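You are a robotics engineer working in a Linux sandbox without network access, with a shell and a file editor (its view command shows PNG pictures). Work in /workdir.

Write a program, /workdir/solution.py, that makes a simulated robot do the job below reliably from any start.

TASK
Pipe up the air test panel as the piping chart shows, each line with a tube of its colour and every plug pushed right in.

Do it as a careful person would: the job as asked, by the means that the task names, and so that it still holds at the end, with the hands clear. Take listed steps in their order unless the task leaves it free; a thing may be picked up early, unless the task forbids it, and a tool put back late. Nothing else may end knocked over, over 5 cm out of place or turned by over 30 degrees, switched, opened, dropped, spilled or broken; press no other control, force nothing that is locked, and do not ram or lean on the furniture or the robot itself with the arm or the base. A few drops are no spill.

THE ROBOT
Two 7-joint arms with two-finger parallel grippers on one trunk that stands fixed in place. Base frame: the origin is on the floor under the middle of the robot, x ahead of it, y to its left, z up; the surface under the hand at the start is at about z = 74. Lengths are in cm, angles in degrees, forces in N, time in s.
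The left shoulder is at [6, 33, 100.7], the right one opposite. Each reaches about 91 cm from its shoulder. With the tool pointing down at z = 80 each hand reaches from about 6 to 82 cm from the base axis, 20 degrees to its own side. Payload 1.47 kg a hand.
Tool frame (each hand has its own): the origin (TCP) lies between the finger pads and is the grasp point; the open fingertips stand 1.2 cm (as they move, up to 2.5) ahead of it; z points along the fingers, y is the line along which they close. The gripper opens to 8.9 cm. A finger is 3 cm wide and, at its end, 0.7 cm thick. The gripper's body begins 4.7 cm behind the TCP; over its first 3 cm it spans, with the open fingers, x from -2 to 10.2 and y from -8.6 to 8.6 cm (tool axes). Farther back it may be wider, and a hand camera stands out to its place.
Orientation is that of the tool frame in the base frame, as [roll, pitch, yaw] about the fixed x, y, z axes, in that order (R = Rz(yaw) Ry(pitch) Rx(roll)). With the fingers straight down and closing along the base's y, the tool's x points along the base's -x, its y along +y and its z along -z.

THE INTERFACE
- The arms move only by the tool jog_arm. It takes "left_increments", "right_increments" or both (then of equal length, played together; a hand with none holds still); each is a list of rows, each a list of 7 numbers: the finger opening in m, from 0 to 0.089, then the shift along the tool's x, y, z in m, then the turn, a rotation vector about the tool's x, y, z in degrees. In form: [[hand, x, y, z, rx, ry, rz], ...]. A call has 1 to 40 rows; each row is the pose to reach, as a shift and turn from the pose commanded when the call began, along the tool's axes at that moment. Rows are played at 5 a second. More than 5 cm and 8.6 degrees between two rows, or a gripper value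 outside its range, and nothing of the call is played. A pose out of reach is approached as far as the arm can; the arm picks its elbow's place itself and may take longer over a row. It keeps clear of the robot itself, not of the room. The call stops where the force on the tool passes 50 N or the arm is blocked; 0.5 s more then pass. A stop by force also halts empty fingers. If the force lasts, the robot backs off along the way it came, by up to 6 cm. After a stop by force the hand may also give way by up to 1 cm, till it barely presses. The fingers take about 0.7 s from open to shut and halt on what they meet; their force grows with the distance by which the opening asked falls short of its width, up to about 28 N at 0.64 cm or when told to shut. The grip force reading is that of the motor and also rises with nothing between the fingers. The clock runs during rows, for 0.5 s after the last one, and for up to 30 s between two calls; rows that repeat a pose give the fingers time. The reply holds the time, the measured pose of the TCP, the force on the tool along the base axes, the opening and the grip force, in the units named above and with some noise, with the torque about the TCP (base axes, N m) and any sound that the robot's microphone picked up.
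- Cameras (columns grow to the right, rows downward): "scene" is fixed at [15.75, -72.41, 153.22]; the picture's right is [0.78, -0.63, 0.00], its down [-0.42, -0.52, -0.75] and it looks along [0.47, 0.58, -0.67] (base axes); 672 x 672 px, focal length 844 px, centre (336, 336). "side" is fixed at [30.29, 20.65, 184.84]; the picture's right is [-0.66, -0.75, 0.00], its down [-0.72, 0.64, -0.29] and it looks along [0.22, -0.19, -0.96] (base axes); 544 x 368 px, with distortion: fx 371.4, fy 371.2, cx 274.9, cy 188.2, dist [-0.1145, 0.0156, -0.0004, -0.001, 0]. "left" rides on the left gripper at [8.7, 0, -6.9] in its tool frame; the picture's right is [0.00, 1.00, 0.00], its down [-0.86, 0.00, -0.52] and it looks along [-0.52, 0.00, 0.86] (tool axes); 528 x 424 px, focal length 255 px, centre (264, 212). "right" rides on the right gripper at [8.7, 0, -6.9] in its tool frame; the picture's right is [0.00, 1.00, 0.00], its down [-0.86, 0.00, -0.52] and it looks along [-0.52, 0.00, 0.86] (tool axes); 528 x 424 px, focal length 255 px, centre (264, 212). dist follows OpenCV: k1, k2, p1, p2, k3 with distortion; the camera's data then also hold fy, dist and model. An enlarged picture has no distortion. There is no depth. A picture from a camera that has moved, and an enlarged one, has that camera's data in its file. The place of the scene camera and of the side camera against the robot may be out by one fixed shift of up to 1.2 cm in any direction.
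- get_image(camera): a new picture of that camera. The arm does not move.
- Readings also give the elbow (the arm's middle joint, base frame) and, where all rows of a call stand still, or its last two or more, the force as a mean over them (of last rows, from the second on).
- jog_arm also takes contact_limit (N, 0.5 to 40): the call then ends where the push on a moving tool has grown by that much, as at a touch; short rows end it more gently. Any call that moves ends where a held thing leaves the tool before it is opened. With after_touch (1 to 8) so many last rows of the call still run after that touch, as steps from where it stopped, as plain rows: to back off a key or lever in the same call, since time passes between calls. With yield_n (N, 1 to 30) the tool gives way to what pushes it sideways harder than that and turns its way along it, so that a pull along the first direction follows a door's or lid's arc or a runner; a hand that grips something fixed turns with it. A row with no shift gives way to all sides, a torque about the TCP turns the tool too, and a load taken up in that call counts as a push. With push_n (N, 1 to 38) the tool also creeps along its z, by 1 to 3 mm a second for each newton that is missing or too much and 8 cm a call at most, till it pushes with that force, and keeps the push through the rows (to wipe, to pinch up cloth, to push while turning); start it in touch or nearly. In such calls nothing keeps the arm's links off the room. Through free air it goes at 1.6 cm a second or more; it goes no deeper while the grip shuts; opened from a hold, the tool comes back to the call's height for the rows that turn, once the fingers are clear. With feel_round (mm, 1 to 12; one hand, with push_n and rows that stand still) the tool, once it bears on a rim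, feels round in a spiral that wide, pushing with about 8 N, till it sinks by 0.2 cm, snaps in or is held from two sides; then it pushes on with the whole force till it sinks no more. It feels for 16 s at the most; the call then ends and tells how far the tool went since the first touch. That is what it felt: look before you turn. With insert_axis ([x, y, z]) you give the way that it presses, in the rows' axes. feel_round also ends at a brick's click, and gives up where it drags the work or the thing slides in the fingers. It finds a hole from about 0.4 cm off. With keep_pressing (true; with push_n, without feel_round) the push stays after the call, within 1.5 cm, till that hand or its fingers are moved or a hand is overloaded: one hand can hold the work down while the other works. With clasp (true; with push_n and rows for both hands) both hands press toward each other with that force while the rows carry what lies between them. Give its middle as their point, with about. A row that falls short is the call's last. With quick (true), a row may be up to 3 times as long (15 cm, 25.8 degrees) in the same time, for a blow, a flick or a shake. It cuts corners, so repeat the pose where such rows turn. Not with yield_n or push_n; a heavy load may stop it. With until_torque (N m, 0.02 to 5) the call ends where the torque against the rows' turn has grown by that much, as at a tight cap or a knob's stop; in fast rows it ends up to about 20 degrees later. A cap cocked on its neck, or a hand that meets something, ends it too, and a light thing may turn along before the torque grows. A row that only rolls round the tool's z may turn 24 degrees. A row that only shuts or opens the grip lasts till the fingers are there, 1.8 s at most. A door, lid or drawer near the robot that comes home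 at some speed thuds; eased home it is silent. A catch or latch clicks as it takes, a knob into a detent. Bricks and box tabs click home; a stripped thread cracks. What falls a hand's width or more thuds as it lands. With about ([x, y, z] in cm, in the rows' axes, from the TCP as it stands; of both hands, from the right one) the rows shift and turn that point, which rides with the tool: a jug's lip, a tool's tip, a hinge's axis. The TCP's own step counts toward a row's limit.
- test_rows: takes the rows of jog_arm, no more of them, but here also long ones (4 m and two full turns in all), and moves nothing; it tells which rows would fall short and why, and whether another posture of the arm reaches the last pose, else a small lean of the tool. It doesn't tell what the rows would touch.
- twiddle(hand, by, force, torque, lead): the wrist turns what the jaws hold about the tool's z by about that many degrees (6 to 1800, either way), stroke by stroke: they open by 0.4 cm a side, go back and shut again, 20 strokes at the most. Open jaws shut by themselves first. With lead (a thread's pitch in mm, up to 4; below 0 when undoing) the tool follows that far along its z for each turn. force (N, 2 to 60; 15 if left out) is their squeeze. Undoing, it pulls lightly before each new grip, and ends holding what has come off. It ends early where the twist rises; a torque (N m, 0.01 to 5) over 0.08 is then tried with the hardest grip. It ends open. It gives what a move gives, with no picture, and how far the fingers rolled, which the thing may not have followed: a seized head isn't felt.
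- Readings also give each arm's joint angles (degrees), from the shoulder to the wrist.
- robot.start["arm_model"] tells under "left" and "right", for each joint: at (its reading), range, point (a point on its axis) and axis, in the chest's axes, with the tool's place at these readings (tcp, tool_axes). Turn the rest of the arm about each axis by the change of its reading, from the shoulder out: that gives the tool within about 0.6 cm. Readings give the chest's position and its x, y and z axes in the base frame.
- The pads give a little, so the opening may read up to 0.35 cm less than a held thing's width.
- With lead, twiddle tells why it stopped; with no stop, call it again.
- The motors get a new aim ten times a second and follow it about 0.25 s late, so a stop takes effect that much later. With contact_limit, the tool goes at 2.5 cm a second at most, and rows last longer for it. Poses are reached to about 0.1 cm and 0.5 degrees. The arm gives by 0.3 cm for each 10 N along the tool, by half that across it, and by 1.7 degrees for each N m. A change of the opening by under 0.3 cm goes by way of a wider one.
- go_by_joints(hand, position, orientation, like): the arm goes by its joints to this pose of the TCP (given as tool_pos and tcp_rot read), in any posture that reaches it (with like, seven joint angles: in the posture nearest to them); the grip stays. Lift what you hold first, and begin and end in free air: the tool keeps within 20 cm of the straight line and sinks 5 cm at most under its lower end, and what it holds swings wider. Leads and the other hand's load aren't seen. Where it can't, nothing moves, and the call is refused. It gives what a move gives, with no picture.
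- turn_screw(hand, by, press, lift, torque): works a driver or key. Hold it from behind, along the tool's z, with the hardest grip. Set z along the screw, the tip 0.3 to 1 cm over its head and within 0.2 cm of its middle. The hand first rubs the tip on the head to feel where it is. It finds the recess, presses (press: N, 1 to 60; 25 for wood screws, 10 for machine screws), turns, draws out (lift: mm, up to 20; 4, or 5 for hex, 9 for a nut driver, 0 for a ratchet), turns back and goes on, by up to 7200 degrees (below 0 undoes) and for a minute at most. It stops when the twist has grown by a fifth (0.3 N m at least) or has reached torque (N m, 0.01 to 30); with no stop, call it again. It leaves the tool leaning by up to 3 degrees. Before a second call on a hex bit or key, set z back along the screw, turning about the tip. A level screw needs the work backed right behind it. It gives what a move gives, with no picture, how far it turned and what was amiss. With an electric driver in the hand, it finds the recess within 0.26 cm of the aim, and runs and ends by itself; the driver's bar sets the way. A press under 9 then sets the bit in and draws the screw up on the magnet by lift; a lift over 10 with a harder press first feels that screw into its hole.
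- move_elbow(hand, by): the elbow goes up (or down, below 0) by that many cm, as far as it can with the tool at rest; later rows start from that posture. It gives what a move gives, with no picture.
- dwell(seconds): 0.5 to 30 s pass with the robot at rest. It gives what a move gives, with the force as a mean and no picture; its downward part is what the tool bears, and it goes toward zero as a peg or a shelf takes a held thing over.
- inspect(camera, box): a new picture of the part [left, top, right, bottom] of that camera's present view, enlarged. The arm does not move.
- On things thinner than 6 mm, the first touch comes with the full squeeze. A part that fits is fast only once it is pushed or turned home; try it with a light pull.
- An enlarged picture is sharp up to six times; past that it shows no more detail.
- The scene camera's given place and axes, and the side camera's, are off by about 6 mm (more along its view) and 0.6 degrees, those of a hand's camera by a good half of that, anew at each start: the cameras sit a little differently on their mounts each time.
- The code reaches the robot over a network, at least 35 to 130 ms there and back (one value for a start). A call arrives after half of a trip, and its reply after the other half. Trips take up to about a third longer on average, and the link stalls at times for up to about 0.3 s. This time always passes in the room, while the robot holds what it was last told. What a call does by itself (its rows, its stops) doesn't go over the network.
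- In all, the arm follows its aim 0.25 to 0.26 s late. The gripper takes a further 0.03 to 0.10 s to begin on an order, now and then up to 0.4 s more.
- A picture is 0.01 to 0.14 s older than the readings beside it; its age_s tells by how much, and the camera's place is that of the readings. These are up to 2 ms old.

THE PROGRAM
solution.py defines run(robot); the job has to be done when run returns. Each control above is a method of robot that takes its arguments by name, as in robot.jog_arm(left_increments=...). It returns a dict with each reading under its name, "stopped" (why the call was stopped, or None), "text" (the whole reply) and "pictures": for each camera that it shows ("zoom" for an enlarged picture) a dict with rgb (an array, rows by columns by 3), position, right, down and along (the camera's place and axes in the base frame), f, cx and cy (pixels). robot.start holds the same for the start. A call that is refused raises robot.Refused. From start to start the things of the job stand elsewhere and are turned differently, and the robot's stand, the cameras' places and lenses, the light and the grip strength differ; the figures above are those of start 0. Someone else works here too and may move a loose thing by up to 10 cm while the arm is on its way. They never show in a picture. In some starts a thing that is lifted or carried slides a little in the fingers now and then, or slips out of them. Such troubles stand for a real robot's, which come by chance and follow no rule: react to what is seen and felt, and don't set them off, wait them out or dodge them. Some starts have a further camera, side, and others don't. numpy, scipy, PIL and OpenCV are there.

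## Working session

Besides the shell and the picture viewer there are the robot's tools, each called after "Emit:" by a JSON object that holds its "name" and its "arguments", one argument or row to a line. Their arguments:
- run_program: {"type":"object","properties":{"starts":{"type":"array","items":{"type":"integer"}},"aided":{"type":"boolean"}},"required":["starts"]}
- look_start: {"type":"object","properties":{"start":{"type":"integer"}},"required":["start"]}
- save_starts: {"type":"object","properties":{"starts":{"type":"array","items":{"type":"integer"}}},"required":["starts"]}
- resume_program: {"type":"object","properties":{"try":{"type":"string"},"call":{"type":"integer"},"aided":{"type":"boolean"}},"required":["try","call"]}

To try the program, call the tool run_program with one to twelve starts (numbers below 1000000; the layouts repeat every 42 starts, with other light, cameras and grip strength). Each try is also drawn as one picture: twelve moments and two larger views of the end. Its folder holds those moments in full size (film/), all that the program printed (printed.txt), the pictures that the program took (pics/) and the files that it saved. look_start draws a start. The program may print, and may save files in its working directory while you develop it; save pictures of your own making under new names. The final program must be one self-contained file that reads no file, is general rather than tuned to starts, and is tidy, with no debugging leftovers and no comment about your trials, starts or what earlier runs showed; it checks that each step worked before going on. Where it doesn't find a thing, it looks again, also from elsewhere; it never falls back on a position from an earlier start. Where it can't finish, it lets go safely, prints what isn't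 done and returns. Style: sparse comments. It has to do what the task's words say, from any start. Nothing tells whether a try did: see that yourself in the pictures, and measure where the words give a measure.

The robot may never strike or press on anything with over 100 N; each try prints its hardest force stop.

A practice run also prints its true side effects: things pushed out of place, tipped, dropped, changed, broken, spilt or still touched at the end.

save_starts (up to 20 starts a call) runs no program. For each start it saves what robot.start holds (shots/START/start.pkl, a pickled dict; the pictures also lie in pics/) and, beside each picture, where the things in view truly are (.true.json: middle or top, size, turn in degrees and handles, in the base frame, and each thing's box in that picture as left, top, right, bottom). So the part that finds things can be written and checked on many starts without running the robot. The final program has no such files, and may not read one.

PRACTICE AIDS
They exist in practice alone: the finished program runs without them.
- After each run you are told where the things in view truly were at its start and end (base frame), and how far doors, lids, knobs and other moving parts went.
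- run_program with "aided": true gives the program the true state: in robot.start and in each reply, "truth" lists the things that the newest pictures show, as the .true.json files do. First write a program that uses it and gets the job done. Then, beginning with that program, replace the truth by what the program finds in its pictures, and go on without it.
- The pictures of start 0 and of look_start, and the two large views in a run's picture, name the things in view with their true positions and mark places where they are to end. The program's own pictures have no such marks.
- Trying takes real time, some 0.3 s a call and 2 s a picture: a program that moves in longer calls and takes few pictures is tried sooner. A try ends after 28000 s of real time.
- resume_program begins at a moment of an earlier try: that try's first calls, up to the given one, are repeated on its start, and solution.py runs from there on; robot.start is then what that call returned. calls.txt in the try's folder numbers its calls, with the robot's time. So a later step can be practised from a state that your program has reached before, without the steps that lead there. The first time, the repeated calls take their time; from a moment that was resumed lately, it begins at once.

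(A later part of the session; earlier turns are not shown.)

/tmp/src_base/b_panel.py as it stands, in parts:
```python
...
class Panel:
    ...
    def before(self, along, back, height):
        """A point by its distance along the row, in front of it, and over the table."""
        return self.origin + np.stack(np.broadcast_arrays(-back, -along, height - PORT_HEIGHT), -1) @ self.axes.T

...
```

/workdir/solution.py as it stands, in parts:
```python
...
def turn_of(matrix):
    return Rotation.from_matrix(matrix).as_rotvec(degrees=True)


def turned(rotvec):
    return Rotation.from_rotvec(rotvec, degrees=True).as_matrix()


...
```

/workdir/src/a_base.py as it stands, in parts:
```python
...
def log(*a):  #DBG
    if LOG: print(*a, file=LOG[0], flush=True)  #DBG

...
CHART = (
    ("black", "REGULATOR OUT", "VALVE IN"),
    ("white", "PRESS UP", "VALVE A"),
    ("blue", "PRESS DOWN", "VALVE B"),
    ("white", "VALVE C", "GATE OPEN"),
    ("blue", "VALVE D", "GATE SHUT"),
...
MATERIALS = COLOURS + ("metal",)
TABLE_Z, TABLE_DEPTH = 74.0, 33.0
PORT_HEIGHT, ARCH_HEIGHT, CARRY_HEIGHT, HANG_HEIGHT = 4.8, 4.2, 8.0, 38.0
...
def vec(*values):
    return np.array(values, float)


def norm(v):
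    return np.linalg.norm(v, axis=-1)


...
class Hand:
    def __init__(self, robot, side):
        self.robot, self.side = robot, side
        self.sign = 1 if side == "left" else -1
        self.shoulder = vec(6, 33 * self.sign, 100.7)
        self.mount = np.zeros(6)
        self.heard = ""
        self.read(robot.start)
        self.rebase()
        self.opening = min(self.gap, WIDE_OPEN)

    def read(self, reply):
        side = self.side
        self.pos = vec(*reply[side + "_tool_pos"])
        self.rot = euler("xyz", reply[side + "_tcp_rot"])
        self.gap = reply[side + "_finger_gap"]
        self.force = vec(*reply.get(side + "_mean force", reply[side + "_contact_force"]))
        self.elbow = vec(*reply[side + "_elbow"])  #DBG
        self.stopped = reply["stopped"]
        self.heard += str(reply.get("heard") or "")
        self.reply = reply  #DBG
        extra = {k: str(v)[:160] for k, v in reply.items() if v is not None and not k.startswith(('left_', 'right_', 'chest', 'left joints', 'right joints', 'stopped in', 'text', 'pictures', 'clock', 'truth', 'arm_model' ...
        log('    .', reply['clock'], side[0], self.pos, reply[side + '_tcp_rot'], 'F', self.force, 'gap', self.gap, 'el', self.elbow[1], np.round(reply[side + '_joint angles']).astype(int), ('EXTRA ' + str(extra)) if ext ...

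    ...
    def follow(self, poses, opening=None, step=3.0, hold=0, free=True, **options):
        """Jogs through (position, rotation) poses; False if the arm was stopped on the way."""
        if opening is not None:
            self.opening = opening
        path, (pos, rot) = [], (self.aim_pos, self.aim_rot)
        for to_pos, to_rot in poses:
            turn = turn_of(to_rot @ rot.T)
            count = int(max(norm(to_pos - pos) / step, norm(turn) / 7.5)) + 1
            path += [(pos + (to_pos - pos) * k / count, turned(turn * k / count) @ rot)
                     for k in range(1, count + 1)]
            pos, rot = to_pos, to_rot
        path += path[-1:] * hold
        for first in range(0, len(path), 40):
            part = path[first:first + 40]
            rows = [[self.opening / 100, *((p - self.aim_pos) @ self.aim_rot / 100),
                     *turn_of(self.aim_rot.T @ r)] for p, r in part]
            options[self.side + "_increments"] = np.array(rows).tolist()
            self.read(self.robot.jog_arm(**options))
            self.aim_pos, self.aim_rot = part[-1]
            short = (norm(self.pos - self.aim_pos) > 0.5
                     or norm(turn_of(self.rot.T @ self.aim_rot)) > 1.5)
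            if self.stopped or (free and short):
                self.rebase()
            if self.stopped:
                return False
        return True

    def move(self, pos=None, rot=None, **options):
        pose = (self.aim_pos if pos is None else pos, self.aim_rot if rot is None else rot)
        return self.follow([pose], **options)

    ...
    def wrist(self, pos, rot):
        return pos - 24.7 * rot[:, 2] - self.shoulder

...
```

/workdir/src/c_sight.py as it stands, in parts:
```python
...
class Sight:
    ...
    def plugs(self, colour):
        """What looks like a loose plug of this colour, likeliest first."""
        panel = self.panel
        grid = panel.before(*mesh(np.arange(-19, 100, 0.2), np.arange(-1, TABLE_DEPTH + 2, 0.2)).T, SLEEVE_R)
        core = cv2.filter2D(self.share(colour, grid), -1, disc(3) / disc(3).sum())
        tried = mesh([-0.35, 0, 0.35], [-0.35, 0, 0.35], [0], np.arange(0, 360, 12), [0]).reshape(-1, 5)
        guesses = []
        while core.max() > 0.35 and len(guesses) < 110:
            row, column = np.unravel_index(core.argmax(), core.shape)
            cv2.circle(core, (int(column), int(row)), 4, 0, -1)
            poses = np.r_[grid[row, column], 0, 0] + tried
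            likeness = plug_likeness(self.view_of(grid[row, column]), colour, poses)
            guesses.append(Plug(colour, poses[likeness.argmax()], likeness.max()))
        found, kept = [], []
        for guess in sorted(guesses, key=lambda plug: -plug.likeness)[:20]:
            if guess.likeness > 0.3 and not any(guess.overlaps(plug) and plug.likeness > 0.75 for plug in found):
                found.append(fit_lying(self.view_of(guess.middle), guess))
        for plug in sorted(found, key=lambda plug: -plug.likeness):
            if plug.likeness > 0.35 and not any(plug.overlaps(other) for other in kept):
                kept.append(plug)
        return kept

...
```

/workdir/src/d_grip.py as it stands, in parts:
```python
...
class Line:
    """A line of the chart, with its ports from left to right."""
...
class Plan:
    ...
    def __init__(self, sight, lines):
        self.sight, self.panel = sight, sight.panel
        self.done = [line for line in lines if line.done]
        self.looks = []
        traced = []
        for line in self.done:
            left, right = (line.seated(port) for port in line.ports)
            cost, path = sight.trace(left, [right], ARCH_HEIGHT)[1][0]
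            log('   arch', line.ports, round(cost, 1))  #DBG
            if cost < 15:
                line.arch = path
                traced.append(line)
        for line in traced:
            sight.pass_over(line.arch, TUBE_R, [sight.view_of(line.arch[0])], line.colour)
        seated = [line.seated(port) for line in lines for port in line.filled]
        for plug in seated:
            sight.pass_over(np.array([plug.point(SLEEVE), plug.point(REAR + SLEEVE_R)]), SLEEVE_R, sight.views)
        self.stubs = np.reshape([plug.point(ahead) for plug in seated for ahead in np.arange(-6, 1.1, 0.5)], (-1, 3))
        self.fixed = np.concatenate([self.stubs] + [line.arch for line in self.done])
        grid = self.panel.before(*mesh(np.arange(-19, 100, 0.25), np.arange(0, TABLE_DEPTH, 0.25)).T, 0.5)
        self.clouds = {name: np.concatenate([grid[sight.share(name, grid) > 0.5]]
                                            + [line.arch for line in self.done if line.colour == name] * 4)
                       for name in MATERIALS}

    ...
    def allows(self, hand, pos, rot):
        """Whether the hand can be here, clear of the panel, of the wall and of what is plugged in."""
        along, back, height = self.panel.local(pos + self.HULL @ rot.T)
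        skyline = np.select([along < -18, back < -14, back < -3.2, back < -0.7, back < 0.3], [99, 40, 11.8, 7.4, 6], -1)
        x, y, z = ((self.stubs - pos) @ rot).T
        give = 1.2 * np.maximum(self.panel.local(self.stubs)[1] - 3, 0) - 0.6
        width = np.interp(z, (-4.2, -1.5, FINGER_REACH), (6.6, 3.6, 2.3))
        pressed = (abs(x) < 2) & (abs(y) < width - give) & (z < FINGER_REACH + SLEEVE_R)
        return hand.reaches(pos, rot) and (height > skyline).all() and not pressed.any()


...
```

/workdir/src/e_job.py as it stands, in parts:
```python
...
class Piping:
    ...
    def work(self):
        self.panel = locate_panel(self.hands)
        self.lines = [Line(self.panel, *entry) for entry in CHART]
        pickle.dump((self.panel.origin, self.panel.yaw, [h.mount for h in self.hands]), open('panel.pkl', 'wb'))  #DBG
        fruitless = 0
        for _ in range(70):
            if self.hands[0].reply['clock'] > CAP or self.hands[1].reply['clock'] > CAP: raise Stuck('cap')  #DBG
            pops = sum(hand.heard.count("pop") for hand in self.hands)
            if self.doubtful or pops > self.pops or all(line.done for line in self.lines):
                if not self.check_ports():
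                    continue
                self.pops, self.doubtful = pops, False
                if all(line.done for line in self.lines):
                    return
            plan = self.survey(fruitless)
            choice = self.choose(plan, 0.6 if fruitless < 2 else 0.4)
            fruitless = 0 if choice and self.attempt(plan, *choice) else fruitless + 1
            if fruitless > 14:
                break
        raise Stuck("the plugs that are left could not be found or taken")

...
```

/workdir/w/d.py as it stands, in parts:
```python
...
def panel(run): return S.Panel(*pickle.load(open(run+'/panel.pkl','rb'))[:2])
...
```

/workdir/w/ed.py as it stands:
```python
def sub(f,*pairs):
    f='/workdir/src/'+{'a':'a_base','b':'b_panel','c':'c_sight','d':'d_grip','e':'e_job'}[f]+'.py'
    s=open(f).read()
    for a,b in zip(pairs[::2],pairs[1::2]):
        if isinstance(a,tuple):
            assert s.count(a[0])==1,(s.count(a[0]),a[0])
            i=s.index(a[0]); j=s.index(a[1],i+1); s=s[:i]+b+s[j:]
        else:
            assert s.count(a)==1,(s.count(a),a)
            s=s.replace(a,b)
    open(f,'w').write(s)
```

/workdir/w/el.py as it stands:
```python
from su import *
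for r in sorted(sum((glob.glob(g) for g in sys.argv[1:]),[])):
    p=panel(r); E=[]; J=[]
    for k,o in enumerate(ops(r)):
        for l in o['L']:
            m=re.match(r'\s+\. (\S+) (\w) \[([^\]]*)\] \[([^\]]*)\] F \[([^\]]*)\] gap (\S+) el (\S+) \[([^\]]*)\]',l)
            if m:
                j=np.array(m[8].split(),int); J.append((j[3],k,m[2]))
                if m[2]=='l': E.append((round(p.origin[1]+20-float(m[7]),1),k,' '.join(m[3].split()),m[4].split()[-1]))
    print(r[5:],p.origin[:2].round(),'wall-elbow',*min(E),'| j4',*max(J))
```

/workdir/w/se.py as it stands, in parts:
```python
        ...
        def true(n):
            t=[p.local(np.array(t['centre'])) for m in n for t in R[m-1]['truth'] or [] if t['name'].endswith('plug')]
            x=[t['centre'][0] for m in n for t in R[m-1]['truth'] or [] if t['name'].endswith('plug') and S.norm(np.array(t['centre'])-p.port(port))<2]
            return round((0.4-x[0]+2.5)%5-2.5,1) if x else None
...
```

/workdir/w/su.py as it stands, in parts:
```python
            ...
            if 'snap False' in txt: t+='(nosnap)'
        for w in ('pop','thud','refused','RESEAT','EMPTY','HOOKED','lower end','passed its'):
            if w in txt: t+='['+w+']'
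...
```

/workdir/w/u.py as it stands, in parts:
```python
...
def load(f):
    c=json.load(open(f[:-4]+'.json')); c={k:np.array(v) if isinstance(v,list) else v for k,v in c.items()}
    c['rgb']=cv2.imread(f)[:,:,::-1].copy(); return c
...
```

```bash
cd /workdir && ./py - <<'EOF'
from ed import sub
sub('a','''        self.elbow = vec(*reply[side + "_elbow"])  #DBG\n''','''        self.elbow = vec(*reply[side + "_elbow"])\n''',
 '''        self.mount = np.zeros(6)
        self.heard = ""''','''        self.mount, self.wall = np.zeros(6), np.inf
        self.heard = ""''',
 '''        for first in range(0, len(path), 40):
            part = path[first:first + 40]
''','''        while path:
            count = self.safe_rows(path[:40])
            part, path = path[:count], path[count:]
''',
 '    def move(self, pos=None','''    def safe_rows(self, path):
        """Raises an elbow that leans toward the wall, and tells how far to go before checking it again."""
        ways = vec(*(norm((self.wrist(*pose) - self.wrist(self.pos, self.rot))[:2]) for pose in path))
        for _ in range(3):
            if ways.max() > 3 and self.elbow[1] > max(self.wall - 15, self.shoulder[1] + 5):
                log('   ELBOW', self.wall - self.elbow[1])  #DBG
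                self.read(self.robot.move_elbow(hand=self.side, by=5))
        beyond = ways > max((self.wall - self.elbow[1] - 8) / 0.7, 4)
        return max(beyond.argmax(), 1) if beyond.any() else len(path)

    def move(self, pos=None''',
 'TABLE_Z, TABLE_DEPTH = 74.0, 33.0','TABLE_Z, TABLE_DEPTH, WALL = 74.0, 33.0, -20.0')
sub('d','along < -18,','along < WALL + 2,','np.arange(-19, 100, 0.25)','np.arange(WALL + 1, 100, 0.25)')
sub('c','np.arange(-19, 100, 0.2)','np.arange(WALL + 1, 100, 0.2)')
sub('e','''        self.lines = [Line(self.panel, *entry) for entry in CHART]
''','''        self.lines = [Line(self.panel, *entry) for entry in CHART]
        self.hands[0].wall = self.panel.before(WALL, 0, 0)[1]
''')
EOF
./mk; cat src/b_panel.py | sed -n 95,160p; python3 - <<'EOF'
import glob,json,collections,os
C=collections.defaultdict(list)
for d in glob.glob('/workdir/shots/*'):
    n=int(os.path.basename(d))
    if n>=42: continue
    for f in glob.glob(d+'/pics/*scene*.true.json'):
        T=json.load(open(f)); T=T if isinstance(T,list) else T.get('things',T)
        p=[t for t in T if 'panel' in t['name']]
        if p: C[tuple(round(x) for x in (p[0].get('centre') or p[0].get('top'))[:2])].append(n)
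for k in sorted(C): print(k,sorted(C[k]))
EOF
```

```text
def adjust(panel, hands, sightings):
    """Fits the panel's place and both cameras' mounts to (hand, view, ports, pixels) sightings."""
    start = np.r_[np.zeros(12), panel.origin[:2], TABLE_Z + PORT_HEIGHT, panel.yaw]
    spread = np.r_[[0.3] * 12, 3, 3, 0.05, 3]

    def misses(x):
        trial, out = Panel(x[12:15], x[15]), []
        for hand, view, names, pixels in sightings:
            view.remount(x[:12].reshape(2, 6)[hands.index(hand)])
            ports = np.array([trial.port(name) for name in names])
            out.append((view.project(ports) - pixels) * view.depth(ports)[:, None] / view.f)
        return np.concatenate(out).ravel()

    x = least_squares(lambda x: np.r_[misses(x) / 0.025, (x - start) / spread], start, loss="soft_l1").x
    for hand, mount in zip(hands, x[:12].reshape(2, 6)):
        hand.mount = mount
    log('adjust', x[12:].round(3).tolist(), x[:12], 'rms', np.std(misses(x)).round(4), 'max', np.abs(misses(x)).max().round(3), [len(s[2]) for s in sightings])  #DBG
    return Panel(x[12:15], x[15]), np.median(np.abs(misses(x)))


def locate_panel(hands):
    """Finds the ports, and calibrates the hand cameras on them while the hands turn round."""
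    panel = None
    for x, y, z, tilt in ((44, 19, 100, 15), (42, 25, 95, 25), (48, 16, 104, 5)):
        for hand in hands:
            hand.move(vec(x, hand.sign * y - 4, z), attitude(0, tilt, 180), opening=WIDE_OPEN)
        panel = find_row([hand.picture([left, 60, left + 280, 285]) for hand in hands for left in (0, 248)])
        if panel:
            break
    else:
        raise Stuck("the panel was not found")

    sightings = []

    def sight(hand, along, zoom):
        view = hand.look_at(panel.before(along, 0, PORT_HEIGHT), zoom)
        seen = {name: measure_ring(view, panel.port(name)) for name in PORTS}
        seen = {name: pixel for name, pixel in seen.items() if pixel is not None}
        if seen:
            sightings.append((hand, view, list(seen), np.array(list(seen.values()))))

    def sight_from(stations, roll):
        for hand in hands:
            for outward, back, height, tilt, zoom in stations:
                along = 24 - outward if hand.sign > 0 else 58 + outward
                pose = hand.camera_pose(panel.before(along, back, height), attitude(panel.yaw, tilt, roll))
                if norm(turn_of(hand.rot.T @ pose[1])) > 90:
                    hand.travel(vec(min(pose[0][0], 50), pose[0][1] + 6 * hand.sign, panel.table + 24),
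                                attitude())
                hand.move(*pose, hold=2)
                sight(hand, along, zoom)

    sight_from(((0, 19, 15, 25, 1.5), (0, 15, 25, 0, 1.7)), 180)
    for stations in (((0, 11, 22, 45, 1.5), (12, 11, 19, 50, 1.4)),
                     ((6, 13, 22, 50, 1.5), (16, 12, 23, 45, 1.6))):
        sight_from(stations, 0)
        if sightings:
            panel, miss = adjust(panel, hands, sightings)
            if miss < 0.03 and all(sum(s[0] is hand and len(s[2]) > 1 for s in sightings) >= 4 for hand in hands):
                return panel
    if len(sightings) < 5:
        raise Stuck("the ports could not be measured")
    return panel
```

```bash
cd /workdir && ./py - <<'EOF'
from ed import sub
sub('a',('    def follow(self, poses','            rows = [[self.opening'),'''    def path_through(self, poses, step):
        path, (pos, rot) = [], (self.aim_pos, self.aim_rot)
        for to_pos, to_rot in poses:
            turn = turn_of(to_rot @ rot.T)
            count = int(max(norm(to_pos - pos) / step, norm(turn) / 7.5)) + 1
            path += [(pos + (to_pos - pos) * k / count, turned(turn * k / count) @ rot)
                     for k in range(1, count + 1)]
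            pos, rot = to_pos, to_rot
        return path

    def follow(self, poses, opening=None, step=3.0, hold=0, free=True, **options):
        """Jogs through (position, rotation) poses; False if the arm was stopped on the way."""
        if opening is not None:
            self.opening = opening
        poses = poses + poses[-1:] * hold
        while poses:
            path = self.path_through(poses, step)
            count = self.safe_rows(path[:40])
            part, poses = path[:count], path[count:]
'''))
EOF
./mk; grep -n "def follow" -A26 solution.py | tail -18; rm -rf old/src023; cp -r src old/src023
```

```text
216-                     for k in range(1, count + 1)]
217-            pos, rot = to_pos, to_rot
218-        path += path[-1:] * hold
219-        while path:
220-            count = self.safe_rows(path[:40])
221-            part, path = path[:count], path[count:]
222-            rows = [[self.opening / 100, *((p - self.aim_pos) @ self.aim_rot / 100),
223-                     *turn_of(self.aim_rot.T @ r)] for p, r in part]
224-            options[self.side + "_increments"] = np.array(rows).tolist()
225-            self.read(self.robot.jog_arm(**options))
226-            self.aim_pos, self.aim_rot = part[-1]
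227-            short = (norm(self.pos - self.aim_pos) > 0.5
228-                     or norm(turn_of(self.rot.T @ self.aim_rot)) > 1.5)
229-            if self.stopped or (free and short):
230-                self.rebase()
231-            if self.stopped:
232-                return False
233-        return True
  File "<stdin>", line 21
    '''))
        ^
SyntaxError: unmatched ')'
```

Emit:
{"name": "run_program", "arguments": {
  "starts": [569,612,655,698,741,784,827,870,913,956,1001,1044],
  "aided": true
}}

```text
start 569: the program ran to its end; ended at 992 s after 548 calls; force stops 0; side effects: none; picture: runs/023_start569/film.png
truly, at the start (base frame, cm): black air tube middle [34.7, 18.6, 74.5]; black plug middle [46.0, 20.9, 74.7], turned -84.0 degrees; black plug middle [46.5, 16.1, 74.7], turned -84.0 degrees; white air tube middle [35.5, 40.0, 74.4]; white plug middle [47.3, 42.2, 74.7], turned -91.0 degrees; white plug middle [47.2, 37.4, 74.7], turned -91.0 degrees; blue air tube middle [38.3, -3.0, 74.4]; blue plug middle [48.5, 3.5, 74.7], turned -69.0 degrees; blue plug middle [50.2, -1.0, 74.7], turned -69.0 degrees; white air tube middle [40.5, -11.7, 74.4]; white plug middle [52.2, -9.3, 74.7], turned -90.0 degrees; white plug middle [52.2, -14.1, 74.7], turned -90.0 degrees; blue air tube middle [25.3, 20.7, 74.3]; blue plug middle [36.5, 25.1, 74.7], turned -80.0 degrees; blue plug middle [37.3, 20.4, 74.7], turned -80.0 degrees; red air tube middle [34.2, -21.2, 74.4]
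truly, at the end (base frame, cm): black air tube middle [46.5, 35.6, 77.2]; black plug middle [55.4, 49.4, 78.8], turned -89.0 degrees; black plug middle [55.4, 21.0, 78.8], turned -92.0 degrees; white air tube middle [44.0, 23.1, 77.3]; white plug middle [55.4, 29.5, 78.8], turned -90.0 degrees; white plug middle [55.4, 16.6, 78.8], turned -91.0 degrees; blue air tube middle [44.5, -5.0, 76.7]; blue plug middle [55.4, 3.4, 78.8], turned -90.0 degrees; blue plug middle [55.4, -13.5, 78.8], turned -90.0 degrees; white air tube middle [46.5, -6.4, 77.0]; white plug middle [55.4, 7.7, 78.8], turned -89.0 degrees; white plug middle [55.4, -20.5, 78.8], turned -92.0 degrees; blue air tube middle [46.4, 26.3, 77.4]; blue plug middle [55.4, 40.4, 78.8], turned -89.0 degrees; blue plug middle [55.4, 12.2, 78.8], turned -91.0 degrees; red air tube middle [46.7, -16.1, 77.8]
All seven lines are piped.

start 612: the program ran to its end; ended at 945 s after 540 calls; force stops 0; side effects: none; picture: runs/023_start612/film.png
truly, at the start (base frame, cm): black air tube middle [40.1, 15.6, 74.4]; black plug middle [52.1, 15.7, 74.7], turned -101.0 degrees; black plug middle [51.2, 11.0, 74.7], turned -101.0 degrees; white air tube middle [36.7, 37.7, 74.4]; white plug middle [48.6, 38.8, 74.7], turned -97.0 degrees; white plug middle [48.1, 34.0, 74.7], turned -97.0 degrees; blue air tube middle [45.3, -3.0, 74.4]; blue plug middle [57.3, -3.9, 74.7], turned -106.0 degrees; blue plug middle [56.0, -8.5, 74.7], turned -106.0 degrees; white air tube middle [44.4, -12.2, 74.4]; white plug middle [56.2, -14.4, 74.7], turned -112.0 degrees; white plug middle [54.4, -18.9, 74.7], turned -112.0 degrees; blue air tube middle [34.4, 22.7, 74.4]; blue plug middle [45.7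, 26.8, 74.7], turned -82.0 degrees; blue plug middle [46.4, 22.0, 74.7], turned -82.0 degrees; red air tube middle [36.5, -31.2, 74.4]
truly, at the end (base frame, cm): black air tube middle [51.5, 30.3, 77.2]; black plug middle [60.4, 44.4, 78.8], turned -89.0 degrees; black plug middle [60.4, 16.0, 78.8], turned -92.0 degrees; white air tube middle [49.1, 18.1, 77.1]; white plug middle [60.4, 24.5, 78.8], turned -90.0 degrees; white plug middle [60.4, 11.6, 78.8], turned -91.0 degrees; blue air tube middle [49.5, -10.0, 76.7]; blue plug middle [60.4, -1.6, 78.8], turned -89.0 degrees; blue plug middle [60.4, -18.5, 78.8], turned -90.0 degrees; white air tube middle [51.6, -11.3, 76.8]; white plug middle [60.4, 2.7, 78.8], turned -89.0 degrees; white plug middle [60.4, -25.5, 78.8], turned -92.0 degrees; blue air tube middle [51.4, 21.4, 77.3]; blue plug middle [60.4, 35.4, 78.8], turned -88.0 degrees; blue plug middle [60.4, 7.2, 78.8], turned -92.0 degrees; red air tube middle [51.9, -20.9, 77.5]
All seven lines are piped.

start 655: the program ran to its end; ended at 996 s after 565 calls; force stops 0; side effects: none; picture: runs/023_start655/film.png
truly, at the start (base frame, cm): black air tube middle [45.7, 6.7, 74.4]; black plug middle [56.6, 10.7, 74.7], turned -73.0 degrees; black plug middle [58.0, 6.1, 74.7], turned -73.0 degrees; white air tube middle [42.5, 33.3, 74.4]; white plug middle [54.1, 36.5, 74.7], turned -86.0 degrees; white plug middle [54.4, 31.7, 74.7], turned -86.0 degrees; blue air tube middle [38.5, -9.0, 74.4]; blue plug middle [50.1, -5.9, 74.7], turned -87.0 degrees; blue plug middle [50.5, -10.6, 74.7], turned -86.0 degrees; white air tube middle [35.1, -17.9, 74.4]; white plug middle [47.3, -17.7, 74.7], turned -100.0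 degrees; white plug middle [46.2, -22.4, 74.7], turned -100.0 degrees; blue air tube middle [38.4, 25.1, 74.4]; blue plug middle [50.2, 22.8, 74.7], turned -113.0 degrees; blue plug middle [48.3, 18.3, 74.7], turned -113.0 degrees; red air tube middle [45.8, -27.7, 74.4]
truly, at the end (base frame, cm): black air tube middle [51.6, 25.9, 77.3]; black plug middle [60.4, 39.4, 78.8], turned -88.0 degrees; black plug middle [60.4, 11.0, 78.8], turned -92.0 degrees; white air tube middle [49.0, 13.1, 77.2]; white plug middle [60.4, 19.5, 78.8], turned -90.0 degrees; white plug middle [60.4, 6.6, 78.8], turned -90.0 degrees; blue air tube middle [49.5, -15.1, 76.6]; blue plug middle [60.4, -6.6, 78.8], turned -90.0 degrees; blue plug middle [60.4, -23.5, 78.8], turned -91.0 degrees; white air tube middle [51.4, -16.4, 77.7]; white plug middle [60.4, -2.2, 78.8], turned -89.0 degrees; white plug middle [60.4, -30.5, 78.8], turned -91.0 degrees; blue air tube middle [51.4, 16.3, 77.4]; blue plug middle [60.4, 30.4, 78.8], turned -89.0 degrees; blue plug middle [60.4, 2.2, 78.8], turned -91.0 degrees; red air tube middle [52.0, -26.0, 77.2]
All seven lines are piped.

start 698: the program ran to its end; ended at 984 s after 551 calls; force stops 0; side effects: none; picture: runs/023_start698/film.png
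truly, at the start (base frame, cm): black air tube middle [48.3, 7.0, 74.6]; black plug middle [60.2, 7.3, 74.7], turned -101.0 degrees; black plug middle [59.5, 2.7, 74.7], turned -100.0 degrees; white air tube middle [51.3, 24.9, 74.4]; white plug middle [63.2, 25.9, 74.7], turned -97.0 degrees; white plug middle [62.7, 21.1, 74.7], turned -97.0 degrees; blue air tube middle [47.7, -16.2, 74.4]; blue plug middle [59.4, -13.5, 74.7], turned -88.0 degrees; blue plug middle [59.5, -18.3, 74.7], turned -88.0 degrees; white air tube middle [48.7, -27.7, 74.4]; white plug middle [60.5, -25.1, 74.7], turned -88.0 degrees; white plug middle [60.3, -29.3, 74.7], turned -85.0 degrees; blue air tube middle [38.9, 11.2, 74.4]; blue plug middle [50.2, 15.8, 74.7], turned -79.0 degrees; blue plug middle [50.8, 10.7, 75.0], turned -80.0 degrees; red air tube middle [39.2, -35.4, 74.5]
truly, at the end (base frame, cm): black air tube middle [56.5, 20.3, 77.2]; black plug middle [65.4, 34.4, 78.8], turned -88.0 degrees; black plug middle [65.4, 6.0, 78.8], turned -91.0 degrees; white air tube middle [54.0, 8.1, 77.1]; white plug middle [65.4, 14.5, 78.8], turned -90.0 degrees; white plug middle [65.4, 1.6, 78.8], turned -90.0 degrees; blue air tube middle [54.5, -20.1, 76.7]; blue plug middle [65.4, -11.6, 78.8], turned -89.0 degrees; blue plug middle [65.4, -28.5, 78.8], turned -90.0 degrees; white air tube middle [56.6, -21.3, 76.8]; white plug middle [65.4, -7.2, 78.8], turned -89.0 degrees; white plug middle [65.4, -35.5, 78.8], turned -91.0 degrees; blue air tube middle [56.4, 11.4, 77.3]; blue plug middle [65.4, 25.5, 78.8], turned -89.0 degrees; blue plug middle [65.4, -2.8, 78.8], turned -91.0 degrees; red air tube middle [56.9, -30.9, 77.9]
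All seven lines are piped.

start 741: the program ran to its end; ended at 1689 s after 1018 calls; force stops 0; side effects: none; picture: runs/023_start741/film.png
truly, at the start (base frame, cm): black air tube middle [37.6, 1.4, 74.6]; black plug middle [47.2, 8.2, 74.7], turned -67.0 degrees; black plug middle [48.9, 5.2, 74.7], turned -59.0 degrees; white air tube middle [31.1, 25.9, 74.4]; white plug middle [43.0, 27.7, 74.7], turned -93.0 degrees; white plug middle [42.7, 22.9, 74.7], turned -93.0 degrees; blue air tube middle [35.7, -14.9, 74.4]; blue plug middle [47.5, -12.6, 74.7], turned -91.0 degrees; blue plug middle [47.5, -17.4, 74.7], turned -91.0 degrees; white air tube middle [37.0, -29.1, 74.6]; white plug middle [47.4, -23.6, 74.7], turned -73.0 degrees; white plug middle [48.6, -26.6, 74.7], turned -66.0 degrees; blue air tube middle [36.7, 19.8, 74.4]; blue plug middle [49.0, 19.4, 74.7], turned -115.0 degrees; blue plug middle [47.0, 15.1, 74.7], turned -115.0 degrees; red air tube middle [31.7, -34.8, 74.5]
truly, at the end (base frame, cm): black air tube middle [46.8, 19.2, 77.0]; black plug middle [55.4, 34.4, 78.8], turned -88.0 degrees; black plug middle [55.4, 6.0, 78.8], turned -90.0 degrees; white air tube middle [45.2, 9.1, 77.8]; white plug middle [55.4, 1.6, 78.8], turned -91.0 degrees; white plug middle [55.4, 14.5, 78.8], turned -90.0 degrees; blue air tube middle [44.5, -20.1, 76.7]; blue plug middle [55.4, -11.6, 78.8], turned -90.0 degrees; blue plug middle [55.4, -28.5, 78.8], turned -91.0 degrees; white air tube middle [46.4, -21.4, 78.0]; white plug middle [55.4, -35.5, 78.8], turned 89.0 degrees; white plug middle [55.4, -7.3, 78.8], turned 91.0 degrees; blue air tube middle [47.3, 12.1, 77.5]; blue plug middle [55.4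, 25.5, 78.8], turned -90.0 degrees; blue plug middle [55.4, -2.8, 78.8], turned -92.0 degrees; red air tube middle [47.0, -31.0, 77.3]
All seven lines are piped.

start 784: the program ran to its end; ended at 1358 s after 856 calls; force stops 0; side effects: none; picture: runs/023_start784/film.png
truly, at the start (base frame, cm): black air tube middle [32.6, -1.7, 74.4]; black plug middle [43.3, 3.8, 74.7], turned -74.0 degrees; black plug middle [44.6, -0.9, 74.7], turned -74.0 degrees; white air tube middle [39.3, 22.2, 74.4]; white plug middle [51.2, 20.8, 74.7], turned -108.0 degrees; white plug middle [49.7, 16.2, 74.7], turned -108.0 degrees; blue air tube middle [38.2, -23.1, 74.4]; blue plug middle [49.6, -19.5, 74.7], turned -84.0 degrees; blue plug middle [50.2, -24.2, 74.7], turned -84.0 degrees; white air tube middle [33.9, -29.5, 74.6]; white plug middle [45.3, -27.8, 74.9], turned 104.0 degrees; white plug middle [45.1, -32.7, 74.7], turned 69.0 degrees; blue air tube middle [34.3, 11.6, 74.4]; blue plug middle [46.3, 12.3, 74.7], turned -98.0 degrees; blue plug middle [45.6, 7.6, 74.7], turned -98.0 degrees; red air tube middle [38.8, -36.7, 74.4]
truly, at the end (base frame, cm): black air tube middle [46.7, 14.4, 77.0]; black plug middle [55.4, 29.4, 78.8], turned -88.0 degrees; black plug middle [55.4, 1.0, 78.8], turned -90.0 degrees; white air tube middle [44.0, 2.8, 77.4]; white plug middle [55.4, 9.5, 78.8], turned -90.0 degrees; white plug middle [55.4, -3.4, 78.8], turned -90.0 degrees; blue air tube middle [44.4, -25.0, 77.1]; blue plug middle [55.4, -16.6, 78.8], turned -89.0 degrees; blue plug middle [55.4, -33.5, 78.8], turned -91.0 degrees; white air tube middle [46.4, -26.7, 77.4]; white plug middle [55.3, -40.5, 78.8], turned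 88.0 degrees; white plug middle [55.4, -12.3, 78.8], turned 92.0 degrees; blue air tube middle [47.2, 7.4, 77.5]; blue plug middle [55.4, 20.5, 78.8], turned -89.0 degrees; blue plug middle [55.4, -7.7, 78.8], turned -92.0 degrees; red air tube middle [46.8, -36.1, 78.1]
All seven lines are piped.

start 827: the program ran to its end; ended at 1863 s after 1126 calls; force stops 0; side effects: none; picture: runs/023_start827/film.png
truly, at the start (base frame, cm): black air tube middle [51.5, 12.4, 74.4]; black plug middle [62.5, 17.2, 74.7], turned -78.0 degrees; black plug middle [63.5, 12.5, 74.7], turned -78.0 degrees; white air tube middle [44.9, 31.3, 74.4]; white plug middle [54.8, 38.0, 74.7], turned -67.0 degrees; white plug middle [56.7, 33.6, 74.7], turned -67.0 degrees; blue air tube middle [51.6, 0.7, 74.8]; blue plug middle [63.5, -1.4, 74.7], turned -112.0 degrees; blue plug middle [61.3, -6.5, 74.7], turned -113.0 degrees; white air tube middle [54.1, -11.2, 74.4]; white plug middle [65.7, -14.2, 74.7], turned -116.0 degrees; white plug middle [63.6, -18.6, 74.7], turned -116.0 degrees; blue air tube middle [51.0, 27.2, 74.4]; blue plug middle [63.0, 28.6, 74.7], turned -121.0 degrees; blue plug middle [60.6, 24.5, 74.7], turned -121.0 degrees; red air tube middle [45.5, -24.3, 74.4]
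truly, at the end (base frame, cm): black air tube middle [61.8, 29.0, 77.3]; black plug middle [70.4, 44.4, 78.8], turned -88.0 degrees; black plug middle [70.4, 16.0, 78.8], turned -90.0 degrees; white air tube middle [60.1, 15.7, 76.7]; white plug middle [70.4, 24.4, 78.8], turned -88.0 degrees; white plug middle [70.4, 11.6, 78.8], turned -90.0 degrees; blue air tube middle [59.4, -10.3, 77.1]; blue plug middle [70.4, -1.6, 78.8], turned -90.0 degrees; blue plug middle [70.4, -18.5, 78.8], turned -90.0 degrees; white air tube middle [61.4, -11.3, 77.4]; white plug middle [70.4, 2.7, 78.8], turned -88.0 degrees; white plug middle [70.4, -25.5, 78.8], turned -92.0 degrees; blue air tube middle [62.3, 21.9, 78.7]; blue plug middle [70.4, 35.5, 78.8], turned -90.0 degrees; blue plug middle [70.4, 7.3, 78.8], turned -93.0 degrees; red air tube middle [62.0, -21.0, 77.1]
All seven lines are piped.

start 870: the program ran to its end; ended at 1067 s after 610 calls; force stops 0; side effects: none; picture: runs/023_start870/film.png
truly, at the start (base frame, cm): black air tube middle [49.7, 17.5, 74.4]; black plug middle [61.6, 16.3, 74.7], turned -107.0 degrees; black plug middle [60.2, 11.7, 74.7], turned -107.0 degrees; white air tube middle [46.3, 38.9, 74.4]; white plug middle [58.0, 41.7, 74.7], turned -88.0 degrees; white plug middle [58.1, 36.9, 74.7], turned -88.0 degrees; blue air tube middle [45.3, -3.5, 74.4]; blue plug middle [57.3, -2.9, 74.7], turned -97.0 degrees; blue plug middle [56.9, -5.3, 74.7], turned -87.0 degrees; white air tube middle [42.5, -13.1, 74.5]; white plug middle [52.1, -7.2, 74.9], turned 129.0 degrees; white plug middle [53.7, -9.9, 74.7], turned 99.0 degrees; blue air tube middle [50.5, 27.0, 74.4]; blue plug middle [62.5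, 26.7, 74.7], turned -103.0 degrees; blue plug middle [61.4, 22.0, 74.7], turned -103.0 degrees; red air tube middle [45.0, -23.7, 74.4]
truly, at the end (base frame, cm): black air tube middle [56.5, 30.2, 77.2]; black plug middle [65.4, 44.4, 78.8], turned -89.0 degrees; black plug middle [65.4, 16.0, 78.8], turned -91.0 degrees; white air tube middle [54.1, 18.1, 77.1]; white plug middle [65.4, 24.5, 78.8], turned -90.0 degrees; white plug middle [65.4, 11.6, 78.8], turned -90.0 degrees; blue air tube middle [54.4, -10.2, 76.9]; blue plug middle [65.4, -1.6, 78.8], turned -89.0 degrees; blue plug middle [65.4, -18.5, 78.8], turned -90.0 degrees; white air tube middle [56.4, -11.3, 77.4]; white plug middle [65.4, -25.5, 78.8], turned 88.0 degrees; white plug middle [65.4, 2.7, 78.8], turned 92.0 degrees; blue air tube middle [56.4, 21.4, 77.3]; blue plug middle [65.4, 35.4, 78.8], turned -88.0 degrees; blue plug middle [65.4, 7.2, 78.8], turned -92.0 degrees; red air tube middle [56.9, -20.9, 77.5]
All seven lines are piped.

start 913: the program ran to its end; ended at 1290 s after 740 calls; force stops 0; side effects: none; picture: runs/023_start913/film.png
truly, at the start (base frame, cm): black air tube middle [48.7, 6.2, 74.4]; black plug middle [59.8, 10.8, 74.7], turned -79.0 degrees; black plug middle [60.7, 6.1, 74.7], turned -79.0 degrees; white air tube middle [54.8, 33.1, 74.4]; white plug middle [66.4, 36.2, 74.7], turned -87.0 degrees; white plug middle [66.7, 31.4, 74.7], turned -87.0 degrees; blue air tube middle [47.6, -11.1, 74.8]; blue plug middle [57.9, -4.7, 74.7], turned -71.0 degrees; blue plug middle [59.6, -10.4, 74.7], turned -73.0 degrees; white air tube middle [50.9, -11.7, 74.6]; white plug middle [62.5, -15.3, 74.7], turned -118.0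 degrees; white plug middle [59.6, -20.2, 74.7], turned -123.0 degrees; blue air tube middle [50.4, 17.6, 74.4]; blue plug middle [61.5, 22.3, 74.7], turned -78.0 degrees; blue plug middle [62.5, 17.6, 74.7], turned -78.0 degrees; red air tube middle [55.2, -30.6, 74.4]
truly, at the end (base frame, cm): black air tube middle [61.5, 25.2, 77.2]; black plug middle [70.4, 39.4, 78.8], turned -88.0 degrees; black plug middle [70.4, 11.0, 78.8], turned -92.0 degrees; white air tube middle [59.1, 13.1, 77.1]; white plug middle [70.4, 19.5, 78.8], turned -90.0 degrees; white plug middle [70.4, 6.6, 78.8], turned -90.0 degrees; blue air tube middle [59.4, -15.3, 76.8]; blue plug middle [70.4, -6.7, 78.8], turned -89.0 degrees; blue plug middle [70.4, -23.5, 78.8], turned -90.0 degrees; white air tube middle [61.4, -15.9, 77.0]; white plug middle [70.4, -2.3, 78.8], turned -88.0 degrees; white plug middle [70.3, -30.5, 78.8], turned -92.0 degrees; blue air tube middle [61.4, 16.4, 77.3]; blue plug middle [70.4, 30.4, 78.8], turned -88.0 degrees; blue plug middle [70.4, 2.2, 78.8], turned -92.0 degrees; red air tube middle [62.0, -26.1, 77.2]
All seven lines are piped.

start 956: the program ran to its end; ended at 1113 s after 652 calls; force stops 0; side effects: none; picture: runs/023_start956/film.png
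truly, at the start (base frame, cm): black air tube middle [38.3, 6.0, 74.4]; black plug middle [50.2, 7.7, 74.7], turned -94.0 degrees; black plug middle [49.8, 2.9, 74.7], turned -94.0 degrees; white air tube middle [47.0, 35.0, 74.4]; white plug middle [57.9, 30.1, 74.7], turned -126.0 degrees; white plug middle [55.1, 26.2, 74.7], turned -126.0 degrees; blue air tube middle [45.2, -11.8, 74.4]; blue plug middle [57.2, -12.6, 74.7], turned -105.0 degrees; blue plug middle [55.9, -17.2, 74.7], turned -106.0 degrees; white air tube middle [42.3, -22.6, 74.4]; white plug middle [54.3, -22.6, 74.7], turned -102.0 degrees; white plug middle [53.3, -27.3, 74.7], turned -102.0 degrees; blue air tube middle [34.6, 18.0, 74.4]; blue plug middle [46.6, 16.8, 74.7], turned -107.0 degrees; blue plug middle [45.2, 12.2, 74.7], turned -107.0 degrees; red air tube middle [32.1, -31.7, 74.4]
truly, at the end (base frame, cm): black air tube middle [51.5, 20.2, 77.2]; black plug middle [60.4, 34.5, 78.8], turned -89.0 degrees; black plug middle [60.4, 6.0, 78.8], turned -92.0 degrees; white air tube middle [49.0, 8.1, 77.2]; white plug middle [60.4, 14.5, 78.8], turned -90.0 degrees; white plug middle [60.4, 1.6, 78.8], turned -90.0 degrees; blue air tube middle [49.5, -20.0, 76.7]; blue plug middle [60.4, -11.6, 78.8], turned -90.0 degrees; blue plug middle [60.4, -28.5, 78.8], turned -90.0 degrees; white air tube middle [51.5, -21.4, 77.0]; white plug middle [60.4, -7.3, 78.8], turned -88.0 degrees; white plug middle [60.4, -35.5, 78.8], turned -91.0 degrees; blue air tube middle [51.4, 11.4, 77.4]; blue plug middle [60.4, 25.4, 78.8], turned -88.0 degrees; blue plug middle [60.4, -2.8, 78.8], turned -91.0 degrees; red air tube middle [51.7, -31.0, 77.8]
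All seven lines are piped.

start 1001: the program ran to its end; ended at 953 s after 516 calls; force stops 0; side effects: none; picture: runs/023_start1001/film.png
truly, at the start (base frame, cm): black air tube middle [55.1, 5.5, 74.4]; black plug middle [67.0, 7.2, 74.7], turned -94.0 degrees; black plug middle [66.7, 2.4, 74.7], turned -94.0 degrees; white air tube middle [48.3, 32.1, 74.5]; white plug middle [59.6, 31.9, 74.9], turned 97.0 degrees; white plug middle [59.2, 28.0, 74.7], turned 64.0 degrees; blue air tube middle [54.0, -14.1, 74.4]; blue plug middle [65.9, -12.2, 74.7], turned -93.0 degrees; blue plug middle [65.6, -17.0, 74.7], turned -92.0 degrees; white air tube middle [49.6, -27.8, 74.4]; white plug middle [61.2, -24.5, 74.7], turned -85.0 degrees; white plug middle [61.6, -29.3, 74.7], turned -85.0 degrees; blue air tube middle [49.7, 17.8, 74.4]; blue plug middle [61.3, 16.2, 74.7], turned -110.0 degrees; blue plug middle [60.5, 12.4, 74.7], turned -107.0 degrees; red air tube middle [49.4, -41.1, 74.4]
truly, at the end (base frame, cm): black air tube middle [61.5, 20.2, 77.6]; black plug middle [70.4, 34.4, 78.8], turned -89.0 degrees; black plug middle [70.4, 6.0, 78.8], turned -91.0 degrees; white air tube middle [59.1, 8.1, 77.4]; white plug middle [70.4, 1.6, 78.8], turned 90.0 degrees; white plug middle [70.4, 14.5, 78.8], turned 90.0 degrees; blue air tube middle [59.5, -20.1, 76.7]; blue plug middle [70.4, -11.6, 78.8], turned -90.0 degrees; blue plug middle [70.4, -28.5, 78.8], turned -90.0 degrees; white air tube middle [61.6, -21.4, 76.8]; white plug middle [70.4, -7.3, 78.8], turned -89.0 degrees; white plug middle [70.4, -35.5, 78.8], turned -91.0 degrees; blue air tube middle [61.4, 11.4, 77.2]; blue plug middle [70.4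, 25.4, 78.8], turned -89.0 degrees; blue plug middle [70.4, -2.8, 78.8], turned -92.0 degrees; red air tube middle [61.9, -30.9, 77.6]
All seven lines are piped.

start 1044: the program ran to its end; ended at 1289 s after 715 calls; force stops 0; side effects: none; picture: runs/023_start1044/film.png
truly, at the start (base frame, cm): black air tube middle [40.3, 21.4, 74.4]; black plug middle [52.2, 22.8, 74.7], turned -95.0 degrees; black plug middle [51.8, 18.0, 74.7], turned -95.0 degrees; white air tube middle [34.6, 35.1, 74.4]; white plug middle [44.2, 42.4, 74.7], turned -64.0 degrees; white plug middle [46.3, 38.1, 74.7], turned -64.0 degrees; blue air tube middle [37.1, -0.4, 74.4]; blue plug middle [49.1, 0.5, 74.7], turned -97.0 degrees; blue plug middle [48.5, -4.3, 74.7], turned -97.0 degrees; white air tube middle [42.5, -11.6, 74.4]; white plug middle [54.2, -9.1, 74.7], turned -89.0 degrees; white plug middle [54.3, -13.9, 74.7], turned -89.0 degrees; blue air tube middle [45.1, 35.8, 75.0]; blue plug middle [56.8, 34.5, 74.7], turned -106.0 degrees; blue plug middle [55.5, 29.9, 74.7], turned -106.0 degrees; red air tube middle [43.0, -25.0, 74.4]
truly, at the end (base frame, cm): black air tube middle [51.5, 35.3, 77.2]; black plug middle [60.4, 49.4, 78.8], turned -89.0 degrees; black plug middle [60.4, 21.0, 78.8], turned -92.0 degrees; white air tube middle [49.0, 23.1, 77.2]; white plug middle [60.4, 29.5, 78.8], turned -90.0 degrees; white plug middle [60.4, 16.6, 78.8], turned -91.0 degrees; blue air tube middle [49.5, -5.1, 76.7]; blue plug middle [60.4, 3.4, 78.8], turned -89.0 degrees; blue plug middle [60.4, -13.5, 78.8], turned -91.0 degrees; white air tube middle [51.6, -5.6, 77.8]; white plug middle [60.4, 7.7, 78.8], turned -89.0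 degrees; white plug middle [60.3, -20.5, 78.8], turned -92.0 degrees; blue air tube middle [51.2, 26.4, 77.4]; blue plug middle [60.4, 40.4, 78.8], turned -88.0 degrees; blue plug middle [60.4, 12.2, 78.8], turned -92.0 degrees; red air tube middle [52.3, -16.3, 77.8]
All seven lines are piped.
```

```bash
cd /workdir; sed -i "s/'passed its')/'passed its','leant','blocked','ELBOW')/" w/su.py; ./py w/su.py 'runs/023*'; ./py w/el.py 'runs/023_*' | cut -d'|' -f1 | cut -d' ' -f1-6 | tr '\n' ';'; ./py w/se.py 'runs/023_*'
```

```text
569 991.6 OK 0:OUT1 1:IN 2:OPEN2 3:C 4:SHUT2 5:D 6:E^0 7:AIR 8:CUP0 9:VAC^ 10:B0 11:DOWN^ 12:UP~tu 13:UP0 14:A 15:-
612 944.7 OK 0:OUT1 1:IN 2:C0 3:OPEN 4:D2 5:SHUT 6:E0 7:AIR 8:CUP0(n14) 9:VAC^ 10:DOWN0(n25) 11:B^ 12:UP^0 13:A^ 14:-
655 995.9 OK 0:AIR1 1:E 2:SHUT0(n16) 3:D 4:OUT2 5:IN 6:OPEN0 7:C~tu 8:C 9:CUP0 10:VAC^ 11:B0 12:DOWN 13:UP^0[ELBOW] 14:A 15:-
698 984.1 OK 0:C1[lower end] 1:OPEN 2:SHUT0 3:D 4:AIR0 5:E^ 6:OUT1[thud] 7:IN[thud] 8:CUP0 9:VAC^(n16) 10:DOWN0 11:B 12:UP~tu 13:UP0 14:A 15:-
741 1688.9 OK 0:AIR2[lower end] 1:E(n14)[lower end] 2:SHUT^0 3:D 4:OPEN~tu 5:OPEN~st[lower end] 6:CUP!on_something[lower end] 7:CUP~tu 8:DOWN~st[lower end] 9:OUT2[ELBOW] 10:IN[ELBOW] 11:DOWN0[ELBOW] 12:B(n20)(nosnap)[RESEAT] 13:A~tu[ELBOW] 14:A2(n18)[ELBOW] 15:UP~tu 16:UP[ELBOW] 17:OPEN~st[lower end] 18:CUP~st 19:C~st 20:OPEN0[lower end] 21:CUP0 22:C~tu!on_something 23:VAC~tu!on_something 24:VAC~tu 25:VAC~tu 26:C~tu!on_something 27:VAC^ 28:C 29:-
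784 1357.8 OK 0:C1[lower end] 1:OPEN 2:D2 3:SHUT 4:AIR0(n20) 5:E^ 6:CUP0 7:VAC~tu[HOOKED] 8:VAC~tu[HOOKED] 9:VAC^!was_lifted[HOOKED] 10:VAC~tu 11:OUT1[ELBOW] 12:IN[ELBOW] 13:DOWN~st[ELBOW] 14:DOWN0(n22)[ELBOW] 15:B~tu[ELBOW] 16:B[ELBOW] 17:A^2[ELBOW] 18:UP[ELBOW] 19:VAC^!on_something[HOOKED] 20:VAC~tu 21:VAC^ 22:-
827 1862.6 OK 0:AIR0 1:E 2:OUT2 3:IN 4:OPEN0 5:C 6:CUP0 7:VAC 8:DOWN0 9:B~tu[HOOKED] 10:B^!on_something 11:B^!on_something 12:B^!on_something 13:B^!on_something 14:UP~tu 15:UP0 16:A 17:B^!on_something 18:B^!on_something 19:B^!on_something 20:B^!on_something 21:B^!on_something 22:B^!on_something 23:B^!on_something 24:B!was_seen 25:B^!on_something 26:B^!on_something[HOOKED] 27:B~tu 28:B^!on_something 29:B^!the_sleeve[HOOKED] 30:B^!on_something 31:B^!on_something 32:B^!on_something 33:B^!on_something 34:B^!on_something 35:B^!on_something 36:B^!on_something 37:B~tu 38:B(n15) 39:SHUT~tu 40:SHUT0 41:D~tu 42:D^(n17)(nosnap)[RESEAT] 43:-
870 1066.7 OK 0:OUT2[lower end] 1:IN 2:DOWN0 3:B 4:D~tu 5:C0 6:OPEN 7:E0 8:AIR^ 9:SHUT0 10:D~tu 11:D^ 12:CUP~tu 13:CUP0 14:VAC^ 15:UP~tu 16:UP0 17:A 18:-
913 1290.2 OK 0:AIR0 1:E 2:SHUT~tu 3:OUT!go_in2(n40)(nosnap)[EMPTY] 4:SHUT~tu 5:OPEN0(n24)(nosnap)[RESEAT] 6:C~st 7:C 8:OUT2 9:IN 10:DOWN~st 11:DOWN0 12:B 13:SHUT0 14:D 15:CUP0 16:VAC~tu 17:VAC^ 18:UP^0 19:A 20:-
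956 1113.0 OK 0:OPEN0 1:C 2:IN1 3:OUT 4:D2(n14) 5:SHUT 6:E0 7:AIR^(n14) 8:CUP~tu 9:CUP0 10:VAC^!the_sleeve(n14)[RESEAT] 11:DOWN~tu 12:DOWN0[ELBOW] 13:B 14:UP~tu 15:UP0 16:A 17:-
1001 952.5 OK 0:C0[lower end] 1:OPEN 2:SHUT0 3:D 4:E0 5:AIR(n14) 6:CUP0 7:VAC^ 8:DOWN2 9:B 10:IN0 11:OUT 12:UP^0 13:A 14:-
1044 1289.3 OK 0:AIR2(n14) 1:E 2:SHUT0 3:D 4:OPEN^0(n22) 5:C~tu 6:C 7:CUP0(n19) 8:VAC^!the_way 9:VAC^!the_plug[HOOKED] 10:VAC^!the_sleeve[HOOKED] 11:VAC^!the_plug[HOOKED] 12:VAC^!the_plug[HOOKED] 13:B1 14:DOWN 15:OUT1 16:IN~st 17:IN 18:UP0 19:A^ 20:VAC~tu 21:VAC^ 22:-
023_start1001 [71. 34.] wall-elbow 17.6 14;023_start1044 [61. 49.] wall-elbow 28.4 8;023_start569 [56. 49.] wall-elbow 24.5 10;023_start612 [61. 44.] wall-elbow 27.4 12;023_start655 [61. 39.] wall-elbow 12.0 13;023_start698 [66. 34.] wall-elbow 17.6 6;023_start741 [56. 34.] wall-elbow 10.0 14;023_start784 [56. 29.] wall-elbow 6.8 17;023_start827 [71. 44.] wall-elbow 24.7 2;023_start870 [66. 44.] wall-elbow 23.3 2;023_start913 [71. 39.] wall-elbow 20.4 3;023_start956 [61. 34.] wall-elbow 14.9 12;Traceback (most recent call last):
  File "/workdir/w/se.py", line 18, in <module>
    print(lo,hi,len(X),'seat',np.percentile([float(x[4][0]) for x in X],[10,50,90,100]),'true',np.unique([x[5] for x in X if x[5] is not None],return_counts=True))
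                              ~~~~~~~~~~~~~^^^^^^^^^^^^^^^^^^^^^^^^^^^^^^^^^^^^^^^^^^^^
    return _quantile_unchecked(
        a, q, axis, out, overwrite_input, method, keepdims, weights)
    return _ureduce(a,
                    func=_quantile_ureduce_func,
    ...<5 lines>...
                    overwrite_input=overwrite_input,
                    method=method)
    r = func(a, **kwargs)
    result = _quantile(arr,
                       quantiles=q,
    ...<2 lines>...
                       out=out,
                       weights=wgt)
    slices_having_nans = np.isnan(arr[-1, ...])
                                  ~~~^^^^^^^^^
IndexError: index -1 is out of bounds for axis 0 with size 0
```

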